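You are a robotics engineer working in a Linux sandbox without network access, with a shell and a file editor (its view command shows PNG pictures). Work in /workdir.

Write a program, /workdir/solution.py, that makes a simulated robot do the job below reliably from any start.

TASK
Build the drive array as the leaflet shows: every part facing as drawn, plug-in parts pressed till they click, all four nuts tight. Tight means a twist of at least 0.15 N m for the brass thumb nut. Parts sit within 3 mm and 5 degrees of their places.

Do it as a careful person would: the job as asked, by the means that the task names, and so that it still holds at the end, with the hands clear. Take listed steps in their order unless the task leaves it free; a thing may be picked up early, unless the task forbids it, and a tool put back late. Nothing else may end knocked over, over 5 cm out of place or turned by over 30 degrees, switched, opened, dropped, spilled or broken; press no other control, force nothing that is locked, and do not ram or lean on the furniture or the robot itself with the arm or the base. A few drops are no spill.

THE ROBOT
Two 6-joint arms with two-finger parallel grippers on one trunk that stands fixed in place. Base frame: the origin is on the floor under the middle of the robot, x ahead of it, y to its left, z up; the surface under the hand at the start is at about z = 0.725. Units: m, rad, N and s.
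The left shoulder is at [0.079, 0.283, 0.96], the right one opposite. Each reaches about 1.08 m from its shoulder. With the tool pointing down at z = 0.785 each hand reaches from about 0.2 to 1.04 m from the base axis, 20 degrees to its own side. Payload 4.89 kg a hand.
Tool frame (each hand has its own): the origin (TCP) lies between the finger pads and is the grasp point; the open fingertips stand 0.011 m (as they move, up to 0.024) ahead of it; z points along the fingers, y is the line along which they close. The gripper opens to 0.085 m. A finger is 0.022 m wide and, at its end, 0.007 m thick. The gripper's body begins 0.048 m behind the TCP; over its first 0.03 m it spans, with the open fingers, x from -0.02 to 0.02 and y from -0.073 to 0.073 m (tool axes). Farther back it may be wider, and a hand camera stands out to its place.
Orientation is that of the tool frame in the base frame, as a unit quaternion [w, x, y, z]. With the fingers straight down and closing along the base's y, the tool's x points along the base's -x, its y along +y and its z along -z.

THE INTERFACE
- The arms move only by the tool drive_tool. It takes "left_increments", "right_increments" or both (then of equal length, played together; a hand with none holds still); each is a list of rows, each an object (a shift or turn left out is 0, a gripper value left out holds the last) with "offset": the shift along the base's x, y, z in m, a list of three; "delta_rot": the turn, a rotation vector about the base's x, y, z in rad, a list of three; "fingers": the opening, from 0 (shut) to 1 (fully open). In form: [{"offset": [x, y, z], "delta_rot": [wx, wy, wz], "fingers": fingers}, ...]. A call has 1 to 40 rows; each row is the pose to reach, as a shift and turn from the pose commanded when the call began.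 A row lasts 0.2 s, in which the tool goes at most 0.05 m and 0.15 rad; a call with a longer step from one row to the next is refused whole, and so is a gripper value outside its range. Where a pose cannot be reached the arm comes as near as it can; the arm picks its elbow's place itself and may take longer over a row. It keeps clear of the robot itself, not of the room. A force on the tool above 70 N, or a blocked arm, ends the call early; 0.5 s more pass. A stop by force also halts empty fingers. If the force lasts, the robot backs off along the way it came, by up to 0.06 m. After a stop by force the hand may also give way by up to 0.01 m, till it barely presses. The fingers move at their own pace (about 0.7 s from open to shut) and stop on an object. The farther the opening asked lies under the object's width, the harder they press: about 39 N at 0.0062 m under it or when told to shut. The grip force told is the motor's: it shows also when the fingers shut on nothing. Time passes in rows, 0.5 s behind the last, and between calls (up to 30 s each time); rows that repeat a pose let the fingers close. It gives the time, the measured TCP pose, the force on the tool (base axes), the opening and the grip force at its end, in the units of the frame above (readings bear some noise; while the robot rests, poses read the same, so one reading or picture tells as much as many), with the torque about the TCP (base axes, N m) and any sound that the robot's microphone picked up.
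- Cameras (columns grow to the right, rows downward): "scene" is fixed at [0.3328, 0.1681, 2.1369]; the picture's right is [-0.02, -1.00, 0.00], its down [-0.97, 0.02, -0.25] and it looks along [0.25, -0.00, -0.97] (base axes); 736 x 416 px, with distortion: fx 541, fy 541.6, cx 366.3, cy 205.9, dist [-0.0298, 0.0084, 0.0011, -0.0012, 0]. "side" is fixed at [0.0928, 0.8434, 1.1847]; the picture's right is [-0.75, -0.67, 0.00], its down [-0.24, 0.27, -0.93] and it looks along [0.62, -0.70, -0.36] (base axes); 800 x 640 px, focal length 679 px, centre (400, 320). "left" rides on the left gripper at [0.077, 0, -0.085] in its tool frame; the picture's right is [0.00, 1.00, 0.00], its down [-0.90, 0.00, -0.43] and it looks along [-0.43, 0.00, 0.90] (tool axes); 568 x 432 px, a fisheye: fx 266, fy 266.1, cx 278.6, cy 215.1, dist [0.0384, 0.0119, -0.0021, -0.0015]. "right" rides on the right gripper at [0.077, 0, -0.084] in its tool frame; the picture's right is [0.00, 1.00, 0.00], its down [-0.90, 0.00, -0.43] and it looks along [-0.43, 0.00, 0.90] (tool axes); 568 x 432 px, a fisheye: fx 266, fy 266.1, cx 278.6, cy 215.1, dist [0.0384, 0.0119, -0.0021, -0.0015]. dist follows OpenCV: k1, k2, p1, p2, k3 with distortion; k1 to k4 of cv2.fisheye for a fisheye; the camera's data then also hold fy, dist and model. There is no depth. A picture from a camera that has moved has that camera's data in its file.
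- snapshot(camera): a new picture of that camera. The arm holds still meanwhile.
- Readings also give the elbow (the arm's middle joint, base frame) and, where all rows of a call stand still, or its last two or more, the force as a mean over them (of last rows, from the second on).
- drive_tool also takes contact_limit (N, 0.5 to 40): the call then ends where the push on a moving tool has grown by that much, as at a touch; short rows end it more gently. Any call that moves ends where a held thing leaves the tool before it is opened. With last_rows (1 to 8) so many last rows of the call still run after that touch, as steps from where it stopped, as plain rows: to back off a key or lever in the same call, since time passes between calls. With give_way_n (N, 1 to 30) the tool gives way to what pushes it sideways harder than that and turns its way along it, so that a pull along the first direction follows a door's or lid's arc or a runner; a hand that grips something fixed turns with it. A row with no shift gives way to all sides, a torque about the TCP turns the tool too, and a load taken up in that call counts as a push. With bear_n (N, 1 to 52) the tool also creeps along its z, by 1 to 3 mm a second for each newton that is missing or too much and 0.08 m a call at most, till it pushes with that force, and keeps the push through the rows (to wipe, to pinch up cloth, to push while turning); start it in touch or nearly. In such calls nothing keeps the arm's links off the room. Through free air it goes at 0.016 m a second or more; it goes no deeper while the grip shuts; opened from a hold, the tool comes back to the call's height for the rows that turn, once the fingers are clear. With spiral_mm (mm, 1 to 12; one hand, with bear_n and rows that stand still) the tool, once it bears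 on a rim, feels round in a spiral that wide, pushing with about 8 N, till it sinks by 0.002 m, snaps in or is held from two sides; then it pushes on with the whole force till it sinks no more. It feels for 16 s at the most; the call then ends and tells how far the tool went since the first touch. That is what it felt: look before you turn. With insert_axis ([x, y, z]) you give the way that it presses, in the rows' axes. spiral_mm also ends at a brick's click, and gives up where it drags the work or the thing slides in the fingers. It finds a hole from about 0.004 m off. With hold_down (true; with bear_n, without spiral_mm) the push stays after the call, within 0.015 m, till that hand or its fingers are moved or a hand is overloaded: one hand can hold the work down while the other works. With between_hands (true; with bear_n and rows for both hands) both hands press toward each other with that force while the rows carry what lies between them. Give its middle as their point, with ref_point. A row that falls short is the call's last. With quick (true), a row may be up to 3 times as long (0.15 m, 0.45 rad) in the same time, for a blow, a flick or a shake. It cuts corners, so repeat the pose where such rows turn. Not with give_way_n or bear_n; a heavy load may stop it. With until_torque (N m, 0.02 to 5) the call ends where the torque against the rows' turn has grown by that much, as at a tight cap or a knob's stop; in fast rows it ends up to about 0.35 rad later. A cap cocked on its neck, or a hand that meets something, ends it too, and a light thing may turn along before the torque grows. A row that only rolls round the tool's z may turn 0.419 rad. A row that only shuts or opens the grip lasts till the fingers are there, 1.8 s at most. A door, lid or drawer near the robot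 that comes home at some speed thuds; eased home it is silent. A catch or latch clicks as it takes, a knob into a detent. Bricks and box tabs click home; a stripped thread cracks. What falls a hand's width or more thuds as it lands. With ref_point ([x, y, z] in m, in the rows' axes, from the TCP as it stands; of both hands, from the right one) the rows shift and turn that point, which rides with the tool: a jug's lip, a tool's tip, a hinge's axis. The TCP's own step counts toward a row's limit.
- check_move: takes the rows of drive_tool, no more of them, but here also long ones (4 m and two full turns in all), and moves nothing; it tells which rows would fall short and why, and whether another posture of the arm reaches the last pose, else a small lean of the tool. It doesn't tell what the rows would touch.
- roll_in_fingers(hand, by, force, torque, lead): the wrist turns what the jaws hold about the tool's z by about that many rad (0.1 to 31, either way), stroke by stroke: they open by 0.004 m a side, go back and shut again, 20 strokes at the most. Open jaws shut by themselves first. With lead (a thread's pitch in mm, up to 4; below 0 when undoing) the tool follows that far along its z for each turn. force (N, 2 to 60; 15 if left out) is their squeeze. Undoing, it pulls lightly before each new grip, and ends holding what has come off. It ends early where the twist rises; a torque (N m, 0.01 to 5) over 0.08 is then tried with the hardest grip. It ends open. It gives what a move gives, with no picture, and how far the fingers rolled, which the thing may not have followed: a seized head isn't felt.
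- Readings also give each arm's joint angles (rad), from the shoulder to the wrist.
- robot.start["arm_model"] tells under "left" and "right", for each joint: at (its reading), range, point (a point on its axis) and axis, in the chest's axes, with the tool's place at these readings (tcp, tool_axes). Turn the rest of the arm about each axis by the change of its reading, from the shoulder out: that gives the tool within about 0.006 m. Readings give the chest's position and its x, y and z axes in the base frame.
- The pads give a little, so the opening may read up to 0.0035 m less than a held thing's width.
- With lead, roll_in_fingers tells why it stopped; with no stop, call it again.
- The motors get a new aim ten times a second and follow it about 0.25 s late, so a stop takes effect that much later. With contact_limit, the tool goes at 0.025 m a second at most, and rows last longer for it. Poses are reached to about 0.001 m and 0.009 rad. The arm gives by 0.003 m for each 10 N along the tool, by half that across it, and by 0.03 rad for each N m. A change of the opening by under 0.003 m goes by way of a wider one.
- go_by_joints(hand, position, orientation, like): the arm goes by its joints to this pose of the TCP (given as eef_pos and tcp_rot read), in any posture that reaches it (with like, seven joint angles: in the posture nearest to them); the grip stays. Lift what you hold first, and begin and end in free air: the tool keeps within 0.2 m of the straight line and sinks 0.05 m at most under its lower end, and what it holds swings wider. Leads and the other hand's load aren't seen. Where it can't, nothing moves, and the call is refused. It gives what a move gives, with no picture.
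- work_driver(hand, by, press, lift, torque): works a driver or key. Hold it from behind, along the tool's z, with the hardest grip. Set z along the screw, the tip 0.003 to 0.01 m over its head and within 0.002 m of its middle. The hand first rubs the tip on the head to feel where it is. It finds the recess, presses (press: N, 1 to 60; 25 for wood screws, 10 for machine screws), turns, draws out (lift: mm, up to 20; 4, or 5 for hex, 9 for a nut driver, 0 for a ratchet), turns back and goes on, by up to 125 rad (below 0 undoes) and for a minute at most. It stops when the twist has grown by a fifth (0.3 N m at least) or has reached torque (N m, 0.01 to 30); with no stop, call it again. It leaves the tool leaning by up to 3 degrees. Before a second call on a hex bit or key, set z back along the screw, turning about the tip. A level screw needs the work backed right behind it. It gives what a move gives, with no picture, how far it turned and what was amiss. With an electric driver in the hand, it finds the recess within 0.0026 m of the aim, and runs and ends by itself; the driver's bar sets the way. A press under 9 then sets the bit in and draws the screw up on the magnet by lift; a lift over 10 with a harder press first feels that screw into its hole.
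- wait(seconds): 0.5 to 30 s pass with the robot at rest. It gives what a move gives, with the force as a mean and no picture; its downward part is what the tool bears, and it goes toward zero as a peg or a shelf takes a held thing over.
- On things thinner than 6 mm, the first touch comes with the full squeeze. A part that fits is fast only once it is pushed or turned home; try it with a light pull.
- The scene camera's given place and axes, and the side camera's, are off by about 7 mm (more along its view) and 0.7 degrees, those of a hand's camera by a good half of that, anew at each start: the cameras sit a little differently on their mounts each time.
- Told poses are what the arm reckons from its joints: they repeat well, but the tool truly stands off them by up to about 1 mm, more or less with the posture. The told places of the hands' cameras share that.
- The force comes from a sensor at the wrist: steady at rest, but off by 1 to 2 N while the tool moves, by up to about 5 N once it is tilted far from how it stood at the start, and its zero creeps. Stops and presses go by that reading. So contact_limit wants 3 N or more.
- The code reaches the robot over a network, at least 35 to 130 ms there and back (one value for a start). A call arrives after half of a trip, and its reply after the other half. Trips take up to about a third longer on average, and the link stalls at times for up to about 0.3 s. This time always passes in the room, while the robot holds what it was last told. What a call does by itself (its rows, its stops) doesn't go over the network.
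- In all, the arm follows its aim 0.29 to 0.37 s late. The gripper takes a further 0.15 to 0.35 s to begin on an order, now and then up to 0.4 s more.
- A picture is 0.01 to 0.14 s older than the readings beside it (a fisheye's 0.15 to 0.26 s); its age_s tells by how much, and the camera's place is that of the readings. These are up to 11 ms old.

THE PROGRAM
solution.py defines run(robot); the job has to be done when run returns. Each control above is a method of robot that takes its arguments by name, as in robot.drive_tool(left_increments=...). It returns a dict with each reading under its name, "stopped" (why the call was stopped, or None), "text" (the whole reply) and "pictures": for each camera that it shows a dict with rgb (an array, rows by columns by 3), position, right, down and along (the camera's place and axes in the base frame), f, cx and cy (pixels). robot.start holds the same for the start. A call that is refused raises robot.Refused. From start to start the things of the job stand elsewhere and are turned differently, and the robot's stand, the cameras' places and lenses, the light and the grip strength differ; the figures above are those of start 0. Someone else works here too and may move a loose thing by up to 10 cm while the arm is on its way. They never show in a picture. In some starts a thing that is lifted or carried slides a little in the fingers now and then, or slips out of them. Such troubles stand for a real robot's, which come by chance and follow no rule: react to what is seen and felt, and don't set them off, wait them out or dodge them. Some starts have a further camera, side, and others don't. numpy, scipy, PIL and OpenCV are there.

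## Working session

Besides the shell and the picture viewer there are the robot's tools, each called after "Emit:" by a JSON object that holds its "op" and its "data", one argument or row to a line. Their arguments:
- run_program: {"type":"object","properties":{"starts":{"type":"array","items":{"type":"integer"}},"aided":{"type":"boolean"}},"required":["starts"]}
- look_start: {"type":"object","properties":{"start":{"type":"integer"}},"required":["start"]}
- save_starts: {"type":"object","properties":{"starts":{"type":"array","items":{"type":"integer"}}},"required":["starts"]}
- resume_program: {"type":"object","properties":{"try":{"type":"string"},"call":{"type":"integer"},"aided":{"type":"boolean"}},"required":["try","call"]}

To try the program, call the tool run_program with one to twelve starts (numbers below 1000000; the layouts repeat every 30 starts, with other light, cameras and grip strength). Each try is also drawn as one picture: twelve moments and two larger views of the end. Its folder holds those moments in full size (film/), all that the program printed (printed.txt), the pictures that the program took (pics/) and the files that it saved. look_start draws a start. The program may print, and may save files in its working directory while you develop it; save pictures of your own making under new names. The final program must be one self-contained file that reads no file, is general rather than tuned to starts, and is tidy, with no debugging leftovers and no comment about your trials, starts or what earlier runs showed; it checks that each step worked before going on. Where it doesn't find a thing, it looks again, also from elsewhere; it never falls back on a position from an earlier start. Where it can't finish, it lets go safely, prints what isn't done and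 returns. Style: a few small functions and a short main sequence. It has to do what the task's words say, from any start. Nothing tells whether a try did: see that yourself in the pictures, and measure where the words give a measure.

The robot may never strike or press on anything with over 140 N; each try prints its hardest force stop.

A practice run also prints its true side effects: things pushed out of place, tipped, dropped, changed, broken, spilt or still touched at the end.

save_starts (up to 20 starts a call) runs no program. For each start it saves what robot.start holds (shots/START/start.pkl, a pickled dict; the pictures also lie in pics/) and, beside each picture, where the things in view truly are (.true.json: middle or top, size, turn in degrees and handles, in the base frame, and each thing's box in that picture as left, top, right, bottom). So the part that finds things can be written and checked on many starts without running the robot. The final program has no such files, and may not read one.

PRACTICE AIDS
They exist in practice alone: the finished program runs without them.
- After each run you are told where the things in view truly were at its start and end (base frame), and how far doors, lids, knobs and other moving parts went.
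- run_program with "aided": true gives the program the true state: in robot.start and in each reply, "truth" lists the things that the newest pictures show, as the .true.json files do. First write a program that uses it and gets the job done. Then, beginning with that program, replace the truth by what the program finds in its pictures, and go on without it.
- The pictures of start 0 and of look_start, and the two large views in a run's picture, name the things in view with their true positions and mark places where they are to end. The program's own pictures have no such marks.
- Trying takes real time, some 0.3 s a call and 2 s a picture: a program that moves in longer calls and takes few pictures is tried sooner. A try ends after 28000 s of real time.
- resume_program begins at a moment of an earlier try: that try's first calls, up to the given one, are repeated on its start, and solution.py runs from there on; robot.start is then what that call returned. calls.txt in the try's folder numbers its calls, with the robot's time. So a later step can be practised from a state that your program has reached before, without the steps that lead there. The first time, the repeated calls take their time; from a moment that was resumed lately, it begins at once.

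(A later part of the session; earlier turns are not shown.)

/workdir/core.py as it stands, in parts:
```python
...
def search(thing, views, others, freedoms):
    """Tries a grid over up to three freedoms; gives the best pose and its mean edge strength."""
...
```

```bash
cd /workdir && ls runs | cut -c1-3 | sort | uniq -c | tr '\n' ' '; python lg.py 011 | cut -c1-900; echo; grep -h "in hand" runs/011_start134/notes.txt | cut -c1-150 | head -40
```

```text
      1 003       1 004       1 005       1 006       1 007      12 008      12 009       4 010      12 011 
011_start120:  <slide base> | batL t6 s-0* | memL t11 s4 s-0* | memL t11 s4 s4 s-3* | heaL t2 s-0* | booL0.2 t6 s1* | conL0.2 t13 s6 s1 s-0* S[2.6 0.5 1. ] | fanL t24 s-0 !190(fan cannot be brought to its seat) !191(fan cannot be brought to its seat) !192(fan cannot be brought to its seat) | dusR t0 | driL H[ 1.3 -2.4 -0.9]T0 t0* | driL t1 s0* | driL t35 s0* | driL t1 s-0* | topL t6 s-1 S[ 2.6 -0.5  0. ] | nutL t6 | nutL t8 s3 S[ 1.5 -3.6  6. ] | nutL t6 S[ 1.  -1.6  6. ] <relay nut> | nutL t8 s5
011_start121:  <slide base> | batL t7 s0* | memL t9 s3 s2 s-2* | memL0.2 t10 s4 s3 s-2* | heaL t0* | booR t6 s-1* | conR0.2 t12 s4 s2 s-20 s-19 S[2.2 0.4 6. ] | fanL0.2 t24 s-0 | fanR0.4 t1 | dusR t0 | driL t0* | driL t0* | driL t0* | driL t-0* | topL t0 | nutL t6 | nutL t6 S[1.  0.2 6. ] | nutL t6 <relay nut> | nutL t6 S[-0.2 -0.4  6. ]
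011_start122:  <slide base> | batR !64(battery needs another grip) <relay battery> | batR H[ 1.2  0.1 -3.3]T1 t10 s2* | memR H[-1.   0.6 -2.4]T0 t12 s6 s2* | memR t10 s4 s4 s-0* | heaR t-0* | booR t8 s3* | conR0.2 t12 s2 s1* <relay fan> | fanL t7 s-1 !226(fan cannot be brought to its seat) !227(fan cannot be brought to its seat) !228(fan cannot be brought to its seat) | dusR t0 | driR0.2 t-0* | driR t1 s0* | driR t0* | driR t0* | topL t-0 | nutL t6 | nutL t6 S[0.6 0.5 6. ] | nutR t6 <relay nut> | nutR t6 S[-0.9 -0.2  6. ]
011_start123:  <slide base> | batL t6 s0* | memL t9 s5 s4 s3 s-1* | memL t10 s4 s3 s-0* | heaL t3 s-0* | booL0.2 t5 s-0* | conL0.2 t13 s6 s2 s0* S[ 2.  -1.4  1. ] | fanR0.6 t25 s-1 | fanL0.4 t23 s0 | dusR t0 | driL t0* | driL t0* | driL t0* | driL t-0* | topL t-0 | nutL !332(nut had been moved) | nutL t6 | nutL t9 s5 <relay nut> | nutL H[0.2 0.3 0.2]T2 t6 S[ 0.6 -0.5  6. ] <relay nut> | nutL t6 S[-0.6 -0.5  6. ]
011_start124:  | batR t5 s-0* | memR t9 s4 s3 s-1* | memR t10 s5 s4 s3 s-14* | heaR t4 s-0* | booR t5 s1* | conR0.2 t14 s6 s2 s2 s-18* S[2.7 0.8 1. ] | fanR t25 s1 | fanR t9 s1 | dusR t0 | driR t0* | driR t-0* | driR t0* | driR t0* | topR t-0 | nutR t6 S[-0.4  0.   6. ] | nutR t6 S[0.5 0.9 6. ] | nutR t9 s6 <relay nut> | nutR t6
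011_start125:  <slide base> <clear battery> <clear nut> <clear nut> <relay battery> | batR t6 s0* | memR H[-1.2 -0.2  0.1]T2 t10 s4 s1* | memR t10 s4 s3 s-0* | heaL t-0* | booR t10 s4 s-0* <slide tray> | conR0.2 t14 s6 s3 s2 s-2* | fanR0.4 t18 s-0 !250(fan cannot be brought to its seat) !251(fan cannot be brought to its seat) !252(fan cannot be brought to its seat) | dusR0.4 !255(dust filter needs another grip) <slide tray> <slide tray> | dusR0.4 t0 | driR0.2 t0* | driR t38 s32 s29 s27 s24 S[-2.4  6.8 13. ] | driR t0* | driR t0* | topL !371(top plate needs another grip) | topL0.2 t13 s8 S[ 0.4 -0.   9. ] | nutL t12 s4 S[ 6.3 -1.6 16. ] | nutL t6 S[-0.9 -0.9  6. ] <relay nut> | nutR !475(base is not found)
011_start126:  <slide base> <clear battery> <clear nut> | batR t6 s-0* | memR H[0.5 0.8 0.5]T2 t10 s4 s-0* | memR t10 s4 s-0* | heaL t-0* | booR t5 s1* | conR0.2 t14 s6 s2 s1* | fanR0.4 t27 s1 | fanR0.2 t2 s1 | dusR0.4 t0 | driR0.2 t3 s-0* | driR0.2 t0* | driR t0* | driR t0* | topL t0 | nutL t6 S[-0.3 -0.3  6. ] | nutL !365(nut had been moved) | nutL t8 s6 S[ 0.6 -2.3  6. ] | nutL t9 s6 <relay nut> !414(nut had been moved) <relay nut> | nutL t6
011_start132:  <slide base> <clear nut> <relay battery> | batL t5 s0* | memL t10 s4 s0* | memL0.2 t9 s3 s2 s1* | heaL t-0* | booR t6 s0* | conR0.2 t14 s6 s2 s0* | fanL t25 s2 | fanL0.6 !222(fan needs another grip) | fanR0.4 !239(fan had been moved) | fanR0.4 !256(fan had been moved) | dusR t0 | driL t19 s0* | driL t0* | driL t0* | driL t0* | topL t-0 | nutL t6 S[-1.6  1.   6. ] | nutL t6 S[ 0.3 -0.7  6. ] | nutL t6 <relay nut> | nutL t6
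011_start134:  <slide base> <clear nut> <clear nut> <clear nut> <clear nut> | batL H[ 0.3  0.3 -2. ]T3 H[-0.2 -0.2 -1.1]T3 t3 s1* | memL !130(left arm was stopped: stopped in row 1 (left hand): held thing left to) | memL t11 s4 s4 s1 s-1* | heaL t-0* | booL0.2 t6 s1* | conL0.2 t13 s2 s0* | fanL t25 s2 <relay fan> | fanL t1 | dusR t0 | driL t0* | driL t28 s0* | driL t0* | driL t0* | topL !371(left arm was stopped: stopped in row 2 (left hand): held thing left to) | nutL !388(left arm was stopped: stopped in row 8 (left hand): held thing left to) | nutL t6 | nutL !450(base is not found)
011_start136:  <slide base> <clear heat> | batR t6 s-0* | memR t9 s4 s1* | memR t10 s4 s4 s0* | heaR !130(heat sink needs another grip) | heaR !133(heat sink needs another grip) | heaR !136(heat sink needs another grip) | booR t6 s1* | conR0.2 t14 s6 s0* | fanR0.4 t24 s1 S[-2.5  0.9  0. ] <relay fan> !204(fan needs another grip) <relay fan> | fanR t1 | dusR t-0 | driR t-0* | driR t-0* | driR t0* | driR t0* | topL t-0 | nutL t6 S[-0.1  0.1  6. ] | nutL t6 S[-0.1 -1.6  6. ] | nutR t6 <relay nut> | nutR t6
011_start139:  <slide base> <clear heat> <clear fan> <clear nut> | batL t6 s0* | memR t9 s4 s4 s-0* | memR t10 s4 s-0* | heaR t1 s-0* | booR t6 s1* | conR0.2 t15 s6 s5 s4 s2 S[ 2.1 -0.8  2. ] | fanL t1 | fanR t25 s1 <slide tray> !261(fingers missed tray) | dusR0.4 t23 s0 | driR0.2 t0* | driR t-0* | driR t0* | driR t0* | topL t12 s-0 | nutL t6 | nutL t8 s5 S[ 0.2 -2.6  6. ] <relay nut> | nutR t6 | nutL t6 S[-1.2 -1.8  6. ]
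011_start148:  <slide base> <clear heat> <clear battery> <clear nut> !74(nut needs another grip) <slide base> <clear nut> <relay battery> | batL t6 s0* | memR t9 s2 s-0* | memR H[-0.4  0.2 -0.2]T2 t10 s4 s2 s1* | heaR t3 s-1* | booR t6 s1* | conR0.2 t15 s6 s5 s0* | fanR0.4 t13 s0 <relay fan> !255(fan needs another grip) <relay fan> | fanR0.2 t2 <slide tray> <clear nut> | dusR0.4 t-0 | driR0.2 t0* | driR t35 s-0* | driR t1 s-0* | driR t0* | topL t0 | nutL t6 S[ 0.1 -0.9  6. ] | nutL t6 S[ 0.7 -1.3  6. ] | nutR t6 | nutL t6

#113    in hand [-1.1 0. -2.5][-0.  1.2 0. ] 0.67 true [ 0.3  0.3 -2. ] -0 tilt 3
#115    in hand [-1.1 0. -1.9][0. 1.7 0. ] 0.72 true [-0.2 -0.2 -1.1] -0 tilt 3
#148    in hand [-5.1 0.  5.5][-0. -0.4 -0. ] 0.96 true [-0.5 -0.   0.1] 0 tilt 1
#150    in hand [ 3.3 0. -2.5][-0. -3.2 0. ] 0.88 true [ 0.2 -0.1  0.1] -0 tilt 1
#168    in hand [0. 0.2 0.7][0. 0. 0.8] 0.74 true [-0.1 -0.8  0.2] -0 tilt 1
#170    in hand [ 0. -1.1 1.8][ 0.  0. -2.3] 0.81 true [-0.1  0.1  0.2] -0 tilt 0
#184    in hand [ 2.  0. -2.2][ 0. 3. -0.] 0.95 true [ 1.  -0.7 -0.1] -0 tilt 1
#186    in hand [ 0.9 -0. -1.5][-0.  2.7 -0. ] 0.82 true [ 0.6  0.2 -0.2] -0 tilt 1
#201    in hand [-7.1 0.  5.4][0. 2.6 0. ] 0.73 true [ 1.1 -0.4 -0.1] -0 tilt 0
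#203    in hand [-5.8 -0.  4.9][ 0.  2.7 -0. ] 0.79 true [ 0.7 -0.3 -0.3] -0 tilt 0
#225    in hand [-2.5 -0.  1.1][ 0. -0.6 0. ] 0.51 true [-0.8  0.  -1.7] -0 tilt 1
#227    in hand [-2.7 0. -1. ][ 0. 4. -0.] 0.74 true [-0.2  0.7 -1.5] -0 tilt 1
#268    in hand [ 0.9 0. -2.2][-0.  1.9 0. ] 0.74 true [-0.2 -0.4 -0.5] 0 tilt 0
#270    in hand [ 0.2 0. -1.9][-0. 1. 0.] 0.84 true [-0.6 -0.1 -0.6] 1 tilt 1
#285    in hand [1.6 0. 7.2][ 0. -1.3 -0. ] 1.0 true [ 1.2 -0.1  0.1] -0 tilt 0
#287    in hand [-0.  0.  0.9][-0.  0.7 0. ] 0.85 true [1.1 0.4 0.5] 0 tilt 0
#303    in hand [ 0.  1.6 -7.2][0. 0. 1.1] 0.77 true [-0.2 -1.2 -0.2] 1 tilt 0
#305    in hand [ 0.  0.1 -3.3][ 0.  0. -3.8] 0.54 true [-0.5 -0.4  0.3] -0 tilt 0
#319    in hand [ 0. -0.1 -4. ][-0.  0.  0.4] 0.77 true [-0.4 -0.7 -0.9] 0 tilt 0
#321    in hand [ 0.  0.6 -3.1][0. 0. 1.9] 0.68 true [ 0.1 -0.6 -0.4] -0 tilt 0
#336    in hand [ 0.  1.7 -9.4][ 0.  0. -1.9] 0.43 true [-0.2 -0.8  0.2] 1 tilt 0
#338    in hand [-0. -5.2 0.5][-0.  0. -0.2] 0.36 true [-0.7  0.1 -0. ] 1 tilt 0
#352    in hand [-0.  1.7 -5. ][0. 0. 3.7] 0.6 true [-0.6  0.1  0.1] -0 tilt 0
#354    in hand [ 0.  0.5 -1.9][0. 0. 1.6] 0.64 true [ 0.2 -0.5 -0.5] -0 tilt 0
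#408    in hand [-0.3 0.5 -0.9][ 0. -0.8 -1.5] 0.87 true [ -25.5 -148.2 -175.4] -15 tilt 0
#410    in hand [-0.3 0.6 -1.5][ 0. -0.4 -0.6] 0.9 true [ -22.7 -150.  -167. ] -14 tilt 0
```

```bash
cd /workdir; grep -h " spiral " runs/011*/notes.txt | sed -E 's/.* grip [0-9.]+ //; s/[0-9]+\.[0-9]+/N/g' | sort | uniq -c | sort -rn | head -20; grep -h -A14 "===== ('nut'" runs/011_start125/notes.txt | cut -c1-330 | head -50
```

```text
     17 the right tool went since the first touch: [-N, -N, -N] | stopped in row 3 (right hand): it sank and bears again, or is held from two sides; the commanded pose is now the measured one
     13 the right tool went since the first touch: [N, N, -N] | heard: snap | stopped in row 3 (right hand): it sank and bears again, or is held from two sides; the commanded pose is now the measured one
     12 the right tool went since the first touch: [-N, N, -N] | heard: snap | stopped in row 3 (right hand): it sank and bears again, or is held from two sides; the commanded pose is now the measured one
     11 the right tool went since the first touch: [N, -N, -N] | stopped in row 3 (right hand): it sank and bears again, or is held from two sides; the commanded pose is now the measured one
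     11 the left tool went since the first touch: [-N, N, -N] | stopped in row 3 (left hand): it sank and bears again, or is held from two sides; the commanded pose is now the measured one
     10 the left tool went since the first touch: [-N, N, -N] | heard: snap | stopped in row 3 (left hand): it sank and bears again, or is held from two sides; the commanded pose is now the measured one
     10 the left tool went since the first touch: [-N, -N, -N] | stopped in row 3 (left hand): it sank and bears again, or is held from two sides; the commanded pose is now the measured one
      9 the right tool went since the first touch: [-N, -N, -N] | heard: snap | stopped in row 3 (right hand): it sank and bears again, or is held from two sides; the commanded pose is now the measured one
      8 the right tool went since the first touch: [N, N, -N]
      8 the right tool went since the first touch: [N, -N, -N] | heard: snap | stopped in row 3 (right hand): it sank and bears again, or is held from two sides; the commanded pose is now the measured one
      8 the right tool went since the first touch: [-N, N, -N] | stopped in row 3 (right hand): it sank and bears again, or is held from two sides; the commanded pose is now the measured one
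      8 the left tool went since the first touch: [N, -N, -N] | heard: snap | stopped in row 3 (left hand): it sank and bears again, or is held from two sides; the commanded pose is now the measured one
      7 the left tool went since the first touch: [N, N, -N] | heard: snap | stopped in row 3 (left hand): it sank and bears again, or is held from two sides; the commanded pose is now the measured one
      6 the right tool went since the first touch: [N, N, -N] | stopped in row 3 (right hand): it sank and bears again, or is held from two sides; the commanded pose is now the measured one
      6 the left tool went since the first touch: [N, -N, -N] | stopped in row 3 (left hand): it sank and bears again, or is held from two sides; the commanded pose is now the measured one
      4 the left tool went since the first touch: [-N, -N, -N] | heard: snap | stopped in row 3 (left hand): it sank and bears again, or is held from two sides; the commanded pose is now the measured one
      3 the right tool went since the first touch: [-N, -N, -N]
      3 the left tool went since the first touch: [N, N, -N] | stopped in row 3 (left hand): it sank and bears again, or is held from two sides; the commanded pose is now the measured one
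      3 the left tool went since the first touch: [-N, N, -N]
      2 the right tool went since the first touch: [N, -N, -N]
#391 ===== ('nut', -106, 71, 139) left tilt 0 width 0.022 0.039999999999999994 0.039999999999999994 0.09
#393 locate nut [792.9 282.3 725. ][20.6 0.  0. ] 100,80 0.89 by [-0. -0.7 0. ][0. 0. 0.]
#395 locate nut [792.6 282.9 725. ][20.6 0.  0. ] 80,79 0.7 by [-0.  0.6 0. ][0. 0. 0.]
#397   shut [792.2 282.9 754.1][ 2.060e+01 -1.000e-01 -1.799e+02] F [-0.3 -0.3  1.1] open 21.6 grip 26.7 
#401 locate base [783.7 73.8 725. ][-90.4  0.  0. ] 53,57 0.4 by [ 6.6 -1.3 0. ][-0.5 0.  0. ]
#401    in hand [1.4 0. 0.2][-0. -2.4 -0. ] 0.68 true [ 0.3 -0.2 -0.1] 53 tilt 1
#403 locate base [783.7 73.9 725. ][-90.5  0.  0. ] 52,57 0.39 by [-0.1 0.  0. ][-0.1 0.  0. ]
#403    in hand [-2.2 0. -3.4][-0.  0.2 -0. ] 0.67 true [ 0.5 -0.2 -0.4] 53 tilt 1
#404   over rel [-0.1 -0.5 19.9][-0.2 -0.2 0.1] F [ 0.3 -0.5  0.4] open 21.6 grip 27.4 
#405   touch rel [-0.2 0. 12.1][-0.2 0.4 -0.5] F [-0.5  0.3  1.7] open 21.6 grip 27.0 CONTACT5
#406   spiral rel [0.2 3.5 4. ][ 0.1 0.1 -1. ] F [-0.6  3.3  8.9] open 20.5 grip 26.5 the left tool went since the first touch: [-0.0001, -0.004, -0.0048]
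#409    seated [-1.  1.3 0.9][ 0. -0. -0.1] 0.09 0.39 true [ 6.3 -1.6 16. ] -22 tilt 4
#409 ===== ('nut', 106, -71, 139) left tilt 0 width 0.022 0.039999999999999994 0.039999999999999994 0.09
#411 locate nut [713.3 299.2 725. ][-90.  0.  0.] 70,65 0.57 by [ 0.5 -1.5 0. ][0. 0. 0.]
#413 locate nut [713.3 298.7 725. ][-90.  0.  0.] 98,80 0.87 by [ 0.6 -0.1 0. ][0. 0. 0.]
#415   shut [713.6 298.6 753.5][ 150.1  0.2 -179.7] F [-0.2  0.   0.7] open 20.5 grip 26.4 
#418 locate base [785.4 80.3 725. ][-89.8  0.  0. ] 36,45 0.24 by [-6.4 1.6 0. ][0.7 0. 0. ]
#418    in hand [ 0.5 0.9 -1. ][-0.  1.1 -2. ] 0.63 true [-0.   0.7  0.4] -9 tilt 0
#420 locate base [785.5 80.3 725. ][-89.8  0.  0. ] 33,47 0.23 by [-0.1 0.2 0. ][-0. 0. 0.]
#420    in hand [ 0.7 1.3 -1.6][-0.  0.3 -0.5] 0.78 true [-0.5  0.1 -0.4] -9 tilt 0
#421   over rel [-0.2 0. 19.9][ 0. -0. -0.2] F [ 0.3 -0.6  0.2] open 20.5 grip 27.1 
#422   touch rel [-0.7 -0.6 5.9][-0.1 0. -0.3] F [0.  0.3 1. ] open 20.5 grip 27.4 CONTACT7
#425    seated [1.1 0.5 2.9][-0.  0.3 -0.1] 0.99 0.76 true [-0.9 -0.9  6. ] -9 tilt 0
#425 relay nut [777.9 237.9 725. ][20.6 0.  0. ]  [ 713.6 -300.3 725. ][45. 0. 0.]
#427 locate nut [778. 237.9 725. ][20.6 0.  0. ] 92,75 0.8 by [ 0.1 -0.1 0. ][-0. 0. 0.]
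#429 locate nut [777.9 237.8 725. ][20.6 0.  0. ] 75,74 0.64 by [-0.2 -0.  0. ][-0. 0. 0.]
#431   shut [774.2 246.8 753.9][ 110.9  22.9 -179.8] F [0.  0.  1.5] open 20.5 grip 26.9 
--
#437 ===== ('nut', 106, 71, 139) right tilt 0 width 0.022 0.039999999999999994 0.039999999999999994 0.34
#441 locate nut [ 714. -301. 725.][45. 0. 0.] 100,78 0.88 by [-0.2 -0.8 0. ][0. 0. 0.]
#443 locate nut [ 713.4 -300.9 725. ][45. 0. 0.] 90,83 0.82 by [-0.3 0.5 0. ][0. 0. 0.]
#445   shut [ 713.6 -301.1 753.1][ -74.9  -0. -179.8] F [-0.3 -0.2  0.2] open 21.9 grip 26.8 
#448 locate base [786.1 80.8 725. ][-89.9  0.  0. ] 33,45 0.22 by [-0.5 0.5 0. ][-0.1 0.  0. ]
#448    in hand [ 0.  0. -0.5][-0.  1. -1.7] 0.92 true [-100.7 -100.7  -29.3] -54 tilt 0
#450 locate base [785.9 81. 725. ][-89.9  0.  0. ] 30,47 0.21 by [-0.1 -0.1 0. ][-0. 0. 0.]
#475 Trouble: the base is not found
#475   LOST? [567.9 310.8 945.4][-110.   0.3 179.6] F [ 0.   0.  -0.5] open 21.6 grip 26.6 
#477   LOST? [568. 310.7 945.5][-110.   0.3 179.6] F [-0.1  0.3 -0.2] open 21.6 grip 27.0 
```

```bash
cd /workdir && grep -h " rolled " runs/0*/notes.txt runs/0*/printed.txt 2>/dev/null | sed -E 's/.* grip [0-9.]+ //; s/[0-9]+\.[0-9]+/N/g' | sort | uniq -c | sort -rn | head; grep -h -B3 " rolled " runs/009*/printed.txt | cut -c1-260 | head -40
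```

```text
     11 fingers rolled: N | strokes: 7
     11 fingers rolled: N | strokes: 6
      8 fingers rolled: N | strokes: 4 | stopped: the twist at the wrist rose to the torque asked for
      3 stops so far: 1, the hardest at 70 N | fingers rolled: N | strokes: 7
      3 stops so far: 1, the hardest at 70 N | fingers rolled: N | strokes: 6
      3 stops so far: 1, the hardest at 70 N | fingers rolled: N | strokes: 4 | stopped: the twist at the wrist rose to the torque asked for
      2 fingers rolled: N | strokes: 5 | stopped: the twist at the wrist rose to the torque asked for
      1 fingers rolled: N | strokes: 9 | stopped: the twist at the wrist rose to the torque asked for
      1 fingers rolled: N | strokes: 10
```

```bash
cd /workdir && grep -l " rolled " runs/0*/notes.txt runs/0*/printed.txt 2>/dev/null | head -20; f=$(grep -l " rolled " runs/010*/*.txt | head -1); grep -h -B2 -A1 " rolled " $f | cut -c1-260 | head -30; ls runs/011_start134 | head -20; python - <<'E'
import re,glob
for d in sorted(glob.glob('/workdir/runs/011*')):
    out=[]
    for l in open(d+'/notes.txt'):
        if m:=re.search(r"===== \('(\w+)",l): k=m[1]; first=True
        elif (m:=re.search(r'spiral rel \[([^]]*)\].*touch: \[([^]]*)\]',l)) and first:
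            first=False
            if 'held from two' not in l: out.append(k[:3]+' '+m[1]+' / '+m[2]+(' snap' if 'snap' in l else ''))
    print(d[-3:],out)
E
```

```text
runs/010_start101/printed.txt
runs/010_start105/printed.txt
runs/010_start108/printed.txt
runs/010_start112/printed.txt
#304   over rel [ 0.  0.4 12.4][0. 0.1 0.2] F [0.2 0.3 0.2] open 21.6 grip 33.8 stops so far: 1, the hardest at 70 N
#305   touch rel [-0.4 1.1 6. ][0. 0.2 0.2] F [-0.1  1.1 -0.3] open 20.3 grip 34.4 stops so far: 1, the hardest at 70 N | CONTACT4
#306   rolled rel [0.4 0.9 3.6][-150.2  -0.2  -0.9] F [ 0.9  0.  -0.6] open 31.7 grip 0.0 stops so far: 1, the hardest at 70 N | fingers rolled: 18.326 | strokes: 7
#307   rolled rel [0.9 1.3 1.2][-150.4  0.2  -0.5] F [-0.6  0.   0.1] open 31.7 grip 0.2 stops so far: 1, the hardest at 70 N | fingers rolled: 15.708 | strokes: 6
  !!#308 roll_in_fingers stops so far: 1, the hardest at 70 N | fingers rolled: 4.224 | strokes: 4 | stopped: the twist at the wrist rose to the torque asked for
#308   rolled rel [ 0.2 1.4 -0.1][10.3 -0.3 0.2] F [ 0.6  0.2 -0.8] open 31.7 grip 0.0 stops so far: 1, the hardest at 70 N | fingers rolled: 4.224 | strokes: 4 | stopped: the twist at the wrist rose to the torque asked for
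#311    seated [-2.2 2. -2.3][ 0. -0.2 -0.4] 0.88 0.59 true [  36.4 -211.3 -139. ] 83 size [22. 22. 14.]
--
#323   over rel [-0. -0.1 12.8][ 0.2 -0.3 -0.2] F [ 0.6  0.8 -0.4] open 21.6 grip 34.1 stops so far: 1, the hardest at 70 N
#324   touch rel [ 0.4 -1.1 5.7][ 0.2 -0.3 -0.2] F [-1.3 -2.2  1. ] open 21.6 grip 33.8 stops so far: 1, the hardest at 70 N | CONTACT5
#325   rolled rel [-0.3 -1.4 3.9][-149.6  0.  -0. ] F [-0.4  0.6 -0.3] open 32.5 grip 0.0 stops so far: 1, the hardest at 70 N | fingers rolled: 18.326 | strokes: 7
#326   rolled rel [-0.9 -2.4 1.3][-1.496e+02 -8.000e-01 1.000e-01] F [ 0.8  0.1 -0.5] open 31.7 grip 0.0 stops so far: 1, the hardest at 70 N | fingers rolled: 15.708 | strokes: 6
  !!#327 roll_in_fingers stops so far: 1, the hardest at 70 N | fingers rolled: 3.543 | strokes: 4 | stopped: the twist at the wrist rose to the torque asked for
#327   rolled rel [-0.7 -1.6 0.9][-16.7  0.5 -0.7] F [ 0.3  0.1 -1. ] open 31.7 grip 0.1 stops so far: 1, the hardest at 70 N | fingers rolled: 3.543 | strokes: 4 | stopped: the twist at the wrist rose to the torque asked for
#330    seated [ 0.9 0.6 -2.6][ 0.  0.1 -0.1] 0.87 0.81 true [-173.6  -69.9 -139. ] 82 size [22. 22. 14.]
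--
#342   over rel [ 0.3 0.1 13.3][-0.1 0.3 -0.1] F [0.6 0.1 0.5] open 21.6 grip 33.7 stops so far: 1, the hardest at 70 N
#343   touch rel [ 0.4 -0.3 6. ][-0.3 0.3 0.1] F [0.6 0.3 1. ] open 21.3 grip 33.7 stops so far: 1, the hardest at 70 N | CONTACT4
#344   rolled rel [-0. -1.2 3.6][-150.1  -0.7  0.2] F [ 0.3  0.4 -0.1] open 32.5 grip 0.0 stops so far: 1, the hardest at 70 N | fingers rolled: 18.326 | strokes: 7
#345   rolled rel [ 0.2 -0.5 1.2][-150.2  -0.9  -0.2] F [ 0.7 -0.5  0.1] open 31.7 grip 0.1 stops so far: 1, the hardest at 70 N | fingers rolled: 15.708 | strokes: 6
  !!#346 roll_in_fingers stops so far: 1, the hardest at 70 N | fingers rolled: 4.224 | strokes: 4 | stopped: the twist at the wrist rose to the torque asked for
#346   rolled rel [-0.3 -0.9 0.4][ 1.1 1. -0.5] F [ 0.4 -0.2 -0.2] open 31.7 grip 0.0 stops so far: 1, the hardest at 70 N | fingers rolled: 4.224 | strokes: 4 | stopped: the twist at the wrist rose to the torque asked for
#349    seated [ 0.2 1.7 -2.2][ 0. -0. -0.4] 0.86 0.72 true [ 1.1 -0.3 -0. ] -35 size [22. 22. 14.]
calls.txt
film
film.png
log.pkl
notes.txt
pics
printed.txt
solution.py
120 ['fan -0.7 1.1 -0.1 / -0.0005, 0.0014, -0.0005']
121 ['fan -1.6 0.4 -0.2 / 0.0007, 0.0009, -0.0008']
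122 ['con -0.3 0.1 1.5 / 0.0005, 0.0002, -0.0053', 'fan -0.8 0.9 -0.6 / -0.0002, 0.0008, -0.0003']
123 ['fan  0. -1.9 -0.9 / -0.0011, 0.0008, -0.0006']
124 ['mem -0.3 1.  3.5 / 0.0003, 0.0008, -0.0026', 'fan -0.4 0.6 1.4 / 0.0004, -0.0005, -0.0001']
125 ['mem -0.3 0.8 3.9 / 0.0004, 0.0017, -0.0024', 'fan -0.8 3. -0.2 / 0.0014, 0.0004, -0.0014', 'dri  2.1 -1.5 32.1 / 0.0, -0.0006, -0.0055', 'nut 0.2 3.5 4.  / -0.0001, -0.004, -0.0048']
126 []
132 ['mem -0.  1.2 2.7 / -0.0009, 0.001, -0.0041', 'fan -2.1 -0.  1.8 / 0.0014, 0.0013, 0.0']
134 []
136 []
139 ['mem  0.4 -0.5 3.5 / -0.0024, -0.0004, -0.0055']
148 ['mem -0.5 0.6 2.2 / 0.0006, 0.0005, -0.0041', 'fan -0.8 1.5 0.1 / 0.0011, -0.0003, 0.0002']
```

```bash
cd /workdir && grep -h -A9 "===== ('controller" runs/011*/notes.txt | grep -E "shut|over" | sed -E 's/.*F /F /' | head -12; grep -h "LOST" runs/011_start134/notes.txt | cut -c1-200; grep -h -A12 "===== ('top" runs/011_start12[034]/notes.txt | grep -E "shut|over" | sed -E 's/.*F /F /'; grep -h "shut" runs/011*/notes.txt | sed -E 's/.*open ([0-9.]+).*/\1/' | sort -n | uniq -c | tr '\n' ';' | tr -s ' '
```

```text
F [0.2 0.5 0.7] open 1.6 grip 18.6 
F [-0.9  0.3  0.8] open 1.6 grip 18.3 
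F [ 1.3  0.2 -0.8] open 1.6 grip 15.2 
F [ 1.   0.2 -0.7] open 1.6 grip 15.6 
F [0.4 0.  0. ] open 1.8 grip 26.8 
F [0.1 0.1 0.4] open 1.8 grip 25.9 
F [ 0.6  0.8 -0.2] open 1.7 grip 23.2 
F [-0.2  0.7 -0.2] open 1.7 grip 22.9 
F [-0.4  0.   0.5] open 1.5 grip 14.5 
F [-0.1  0.1  0.2] open 1.5 grip 14.4 
F [-1.   0.1  0.8] open 1.6 grip 19.7 
F [-0.9  0.3  0.5] open 1.6 grip 20.7 
#130   LOST? [785.2 -59. 802. ][ 90.   0.3 -179.8] F [ 1.  -1.3 -0.3] open 0.0 grip 21.8 stopped in row 1 (left hand): the held thing left the tool; the commanded pose is now the measured one
#132   LOST? [784.1 -59.3 802.8][ 90.   0.3 -179.8] F [ 0.8 -0.7 -0.9] open 0.0 grip 22.4 
#371   LOST? [825.6 396.3 790.1][179.5 -0.3 179.8] F [ 1.5  0.  -0.3] open 0.0 grip 20.7 stopped in row 2 (left hand): the held thing left the tool; the commanded pose is now the measured one
#373   LOST? [825. 394.8 791.6][179.4 -0.2 179.8] F [ 0.7 -0.5 -0.1] open 0.0 grip 20.1 
#388   LOST? [ 633.9 -204.2 929.5][5.750e+01 1.000e-01 1.799e+02] F [ 1.1 -1.4  0.1] open 0.0 grip 22.7 stopped in row 8 (left hand): the held thing left the tool; the commanded pose is now the measur
#390   LOST? [ 634.9 -203.  928.9][ 57.2  0.2 179.9] F [ 1.2 -0.5  0.1] open 0.0 grip 23.1 
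#450   LOST? [671.2 558. 945. ][-109.8  0.3 179.9] F [ 1.  -0.5 -0.1] open 22.0 grip 28.4 
#452   LOST? [671.3 557.9 945. ][-110.   0.3 179.9] F [ 0.7 -0.5 -0.3] open 22.0 grip 27.2 
F [-0.5 -1.2  0.1] open 14.0 grip 24.8 
F [-0.6 -0.1 -2.5] open 14.0 grip 24.7 
F [0.2 1.  0.1] open 13.9 grip 30.0 
F [-0.1  1.  -3.7] open 13.9 grip 30.0 
F [-0.5 -0.3  0.4] open 14.0 grip 20.2 
F [ 0.2 -0.2 -3.2] open 14.0 grip 20.4 
F [ 0.1 -0.2  0.5] open 21.5 grip 20.8 
 2 1.5; 7 1.6; 2 1.7; 1 1.8; 13 4.3; 2 4.4; 6 4.5; 2 4.6; 6 5.9; 4 6.0; 2 6.1; 6 7.9; 7 8.0; 8 8.1; 2 8.2; 12 9.5; 24 9.6; 12 9.7; 4 11.1; 3 13.9; 7 14.0; 2 14.1; 3 14.7; 3 14.8; 2 14.9; 4 15.1; 8 15.2; 1 15.3; 2 17.8; 3 17.9; 7 18.0; 6 18.1; 1 18.2; 7 20.3; 7 20.4; 8 20.5; 1 21.1; 2 21.2; 3 21.3; 6 21.5; 7 21.6; 1 21.7; 1 21.8; 5 21.9; 12 22.0; 8 22.1; 1 27.2; 3 39.9; 10 40.0; 1 40.2; 3 59.9; 1 60.1; 1 68.0;
```

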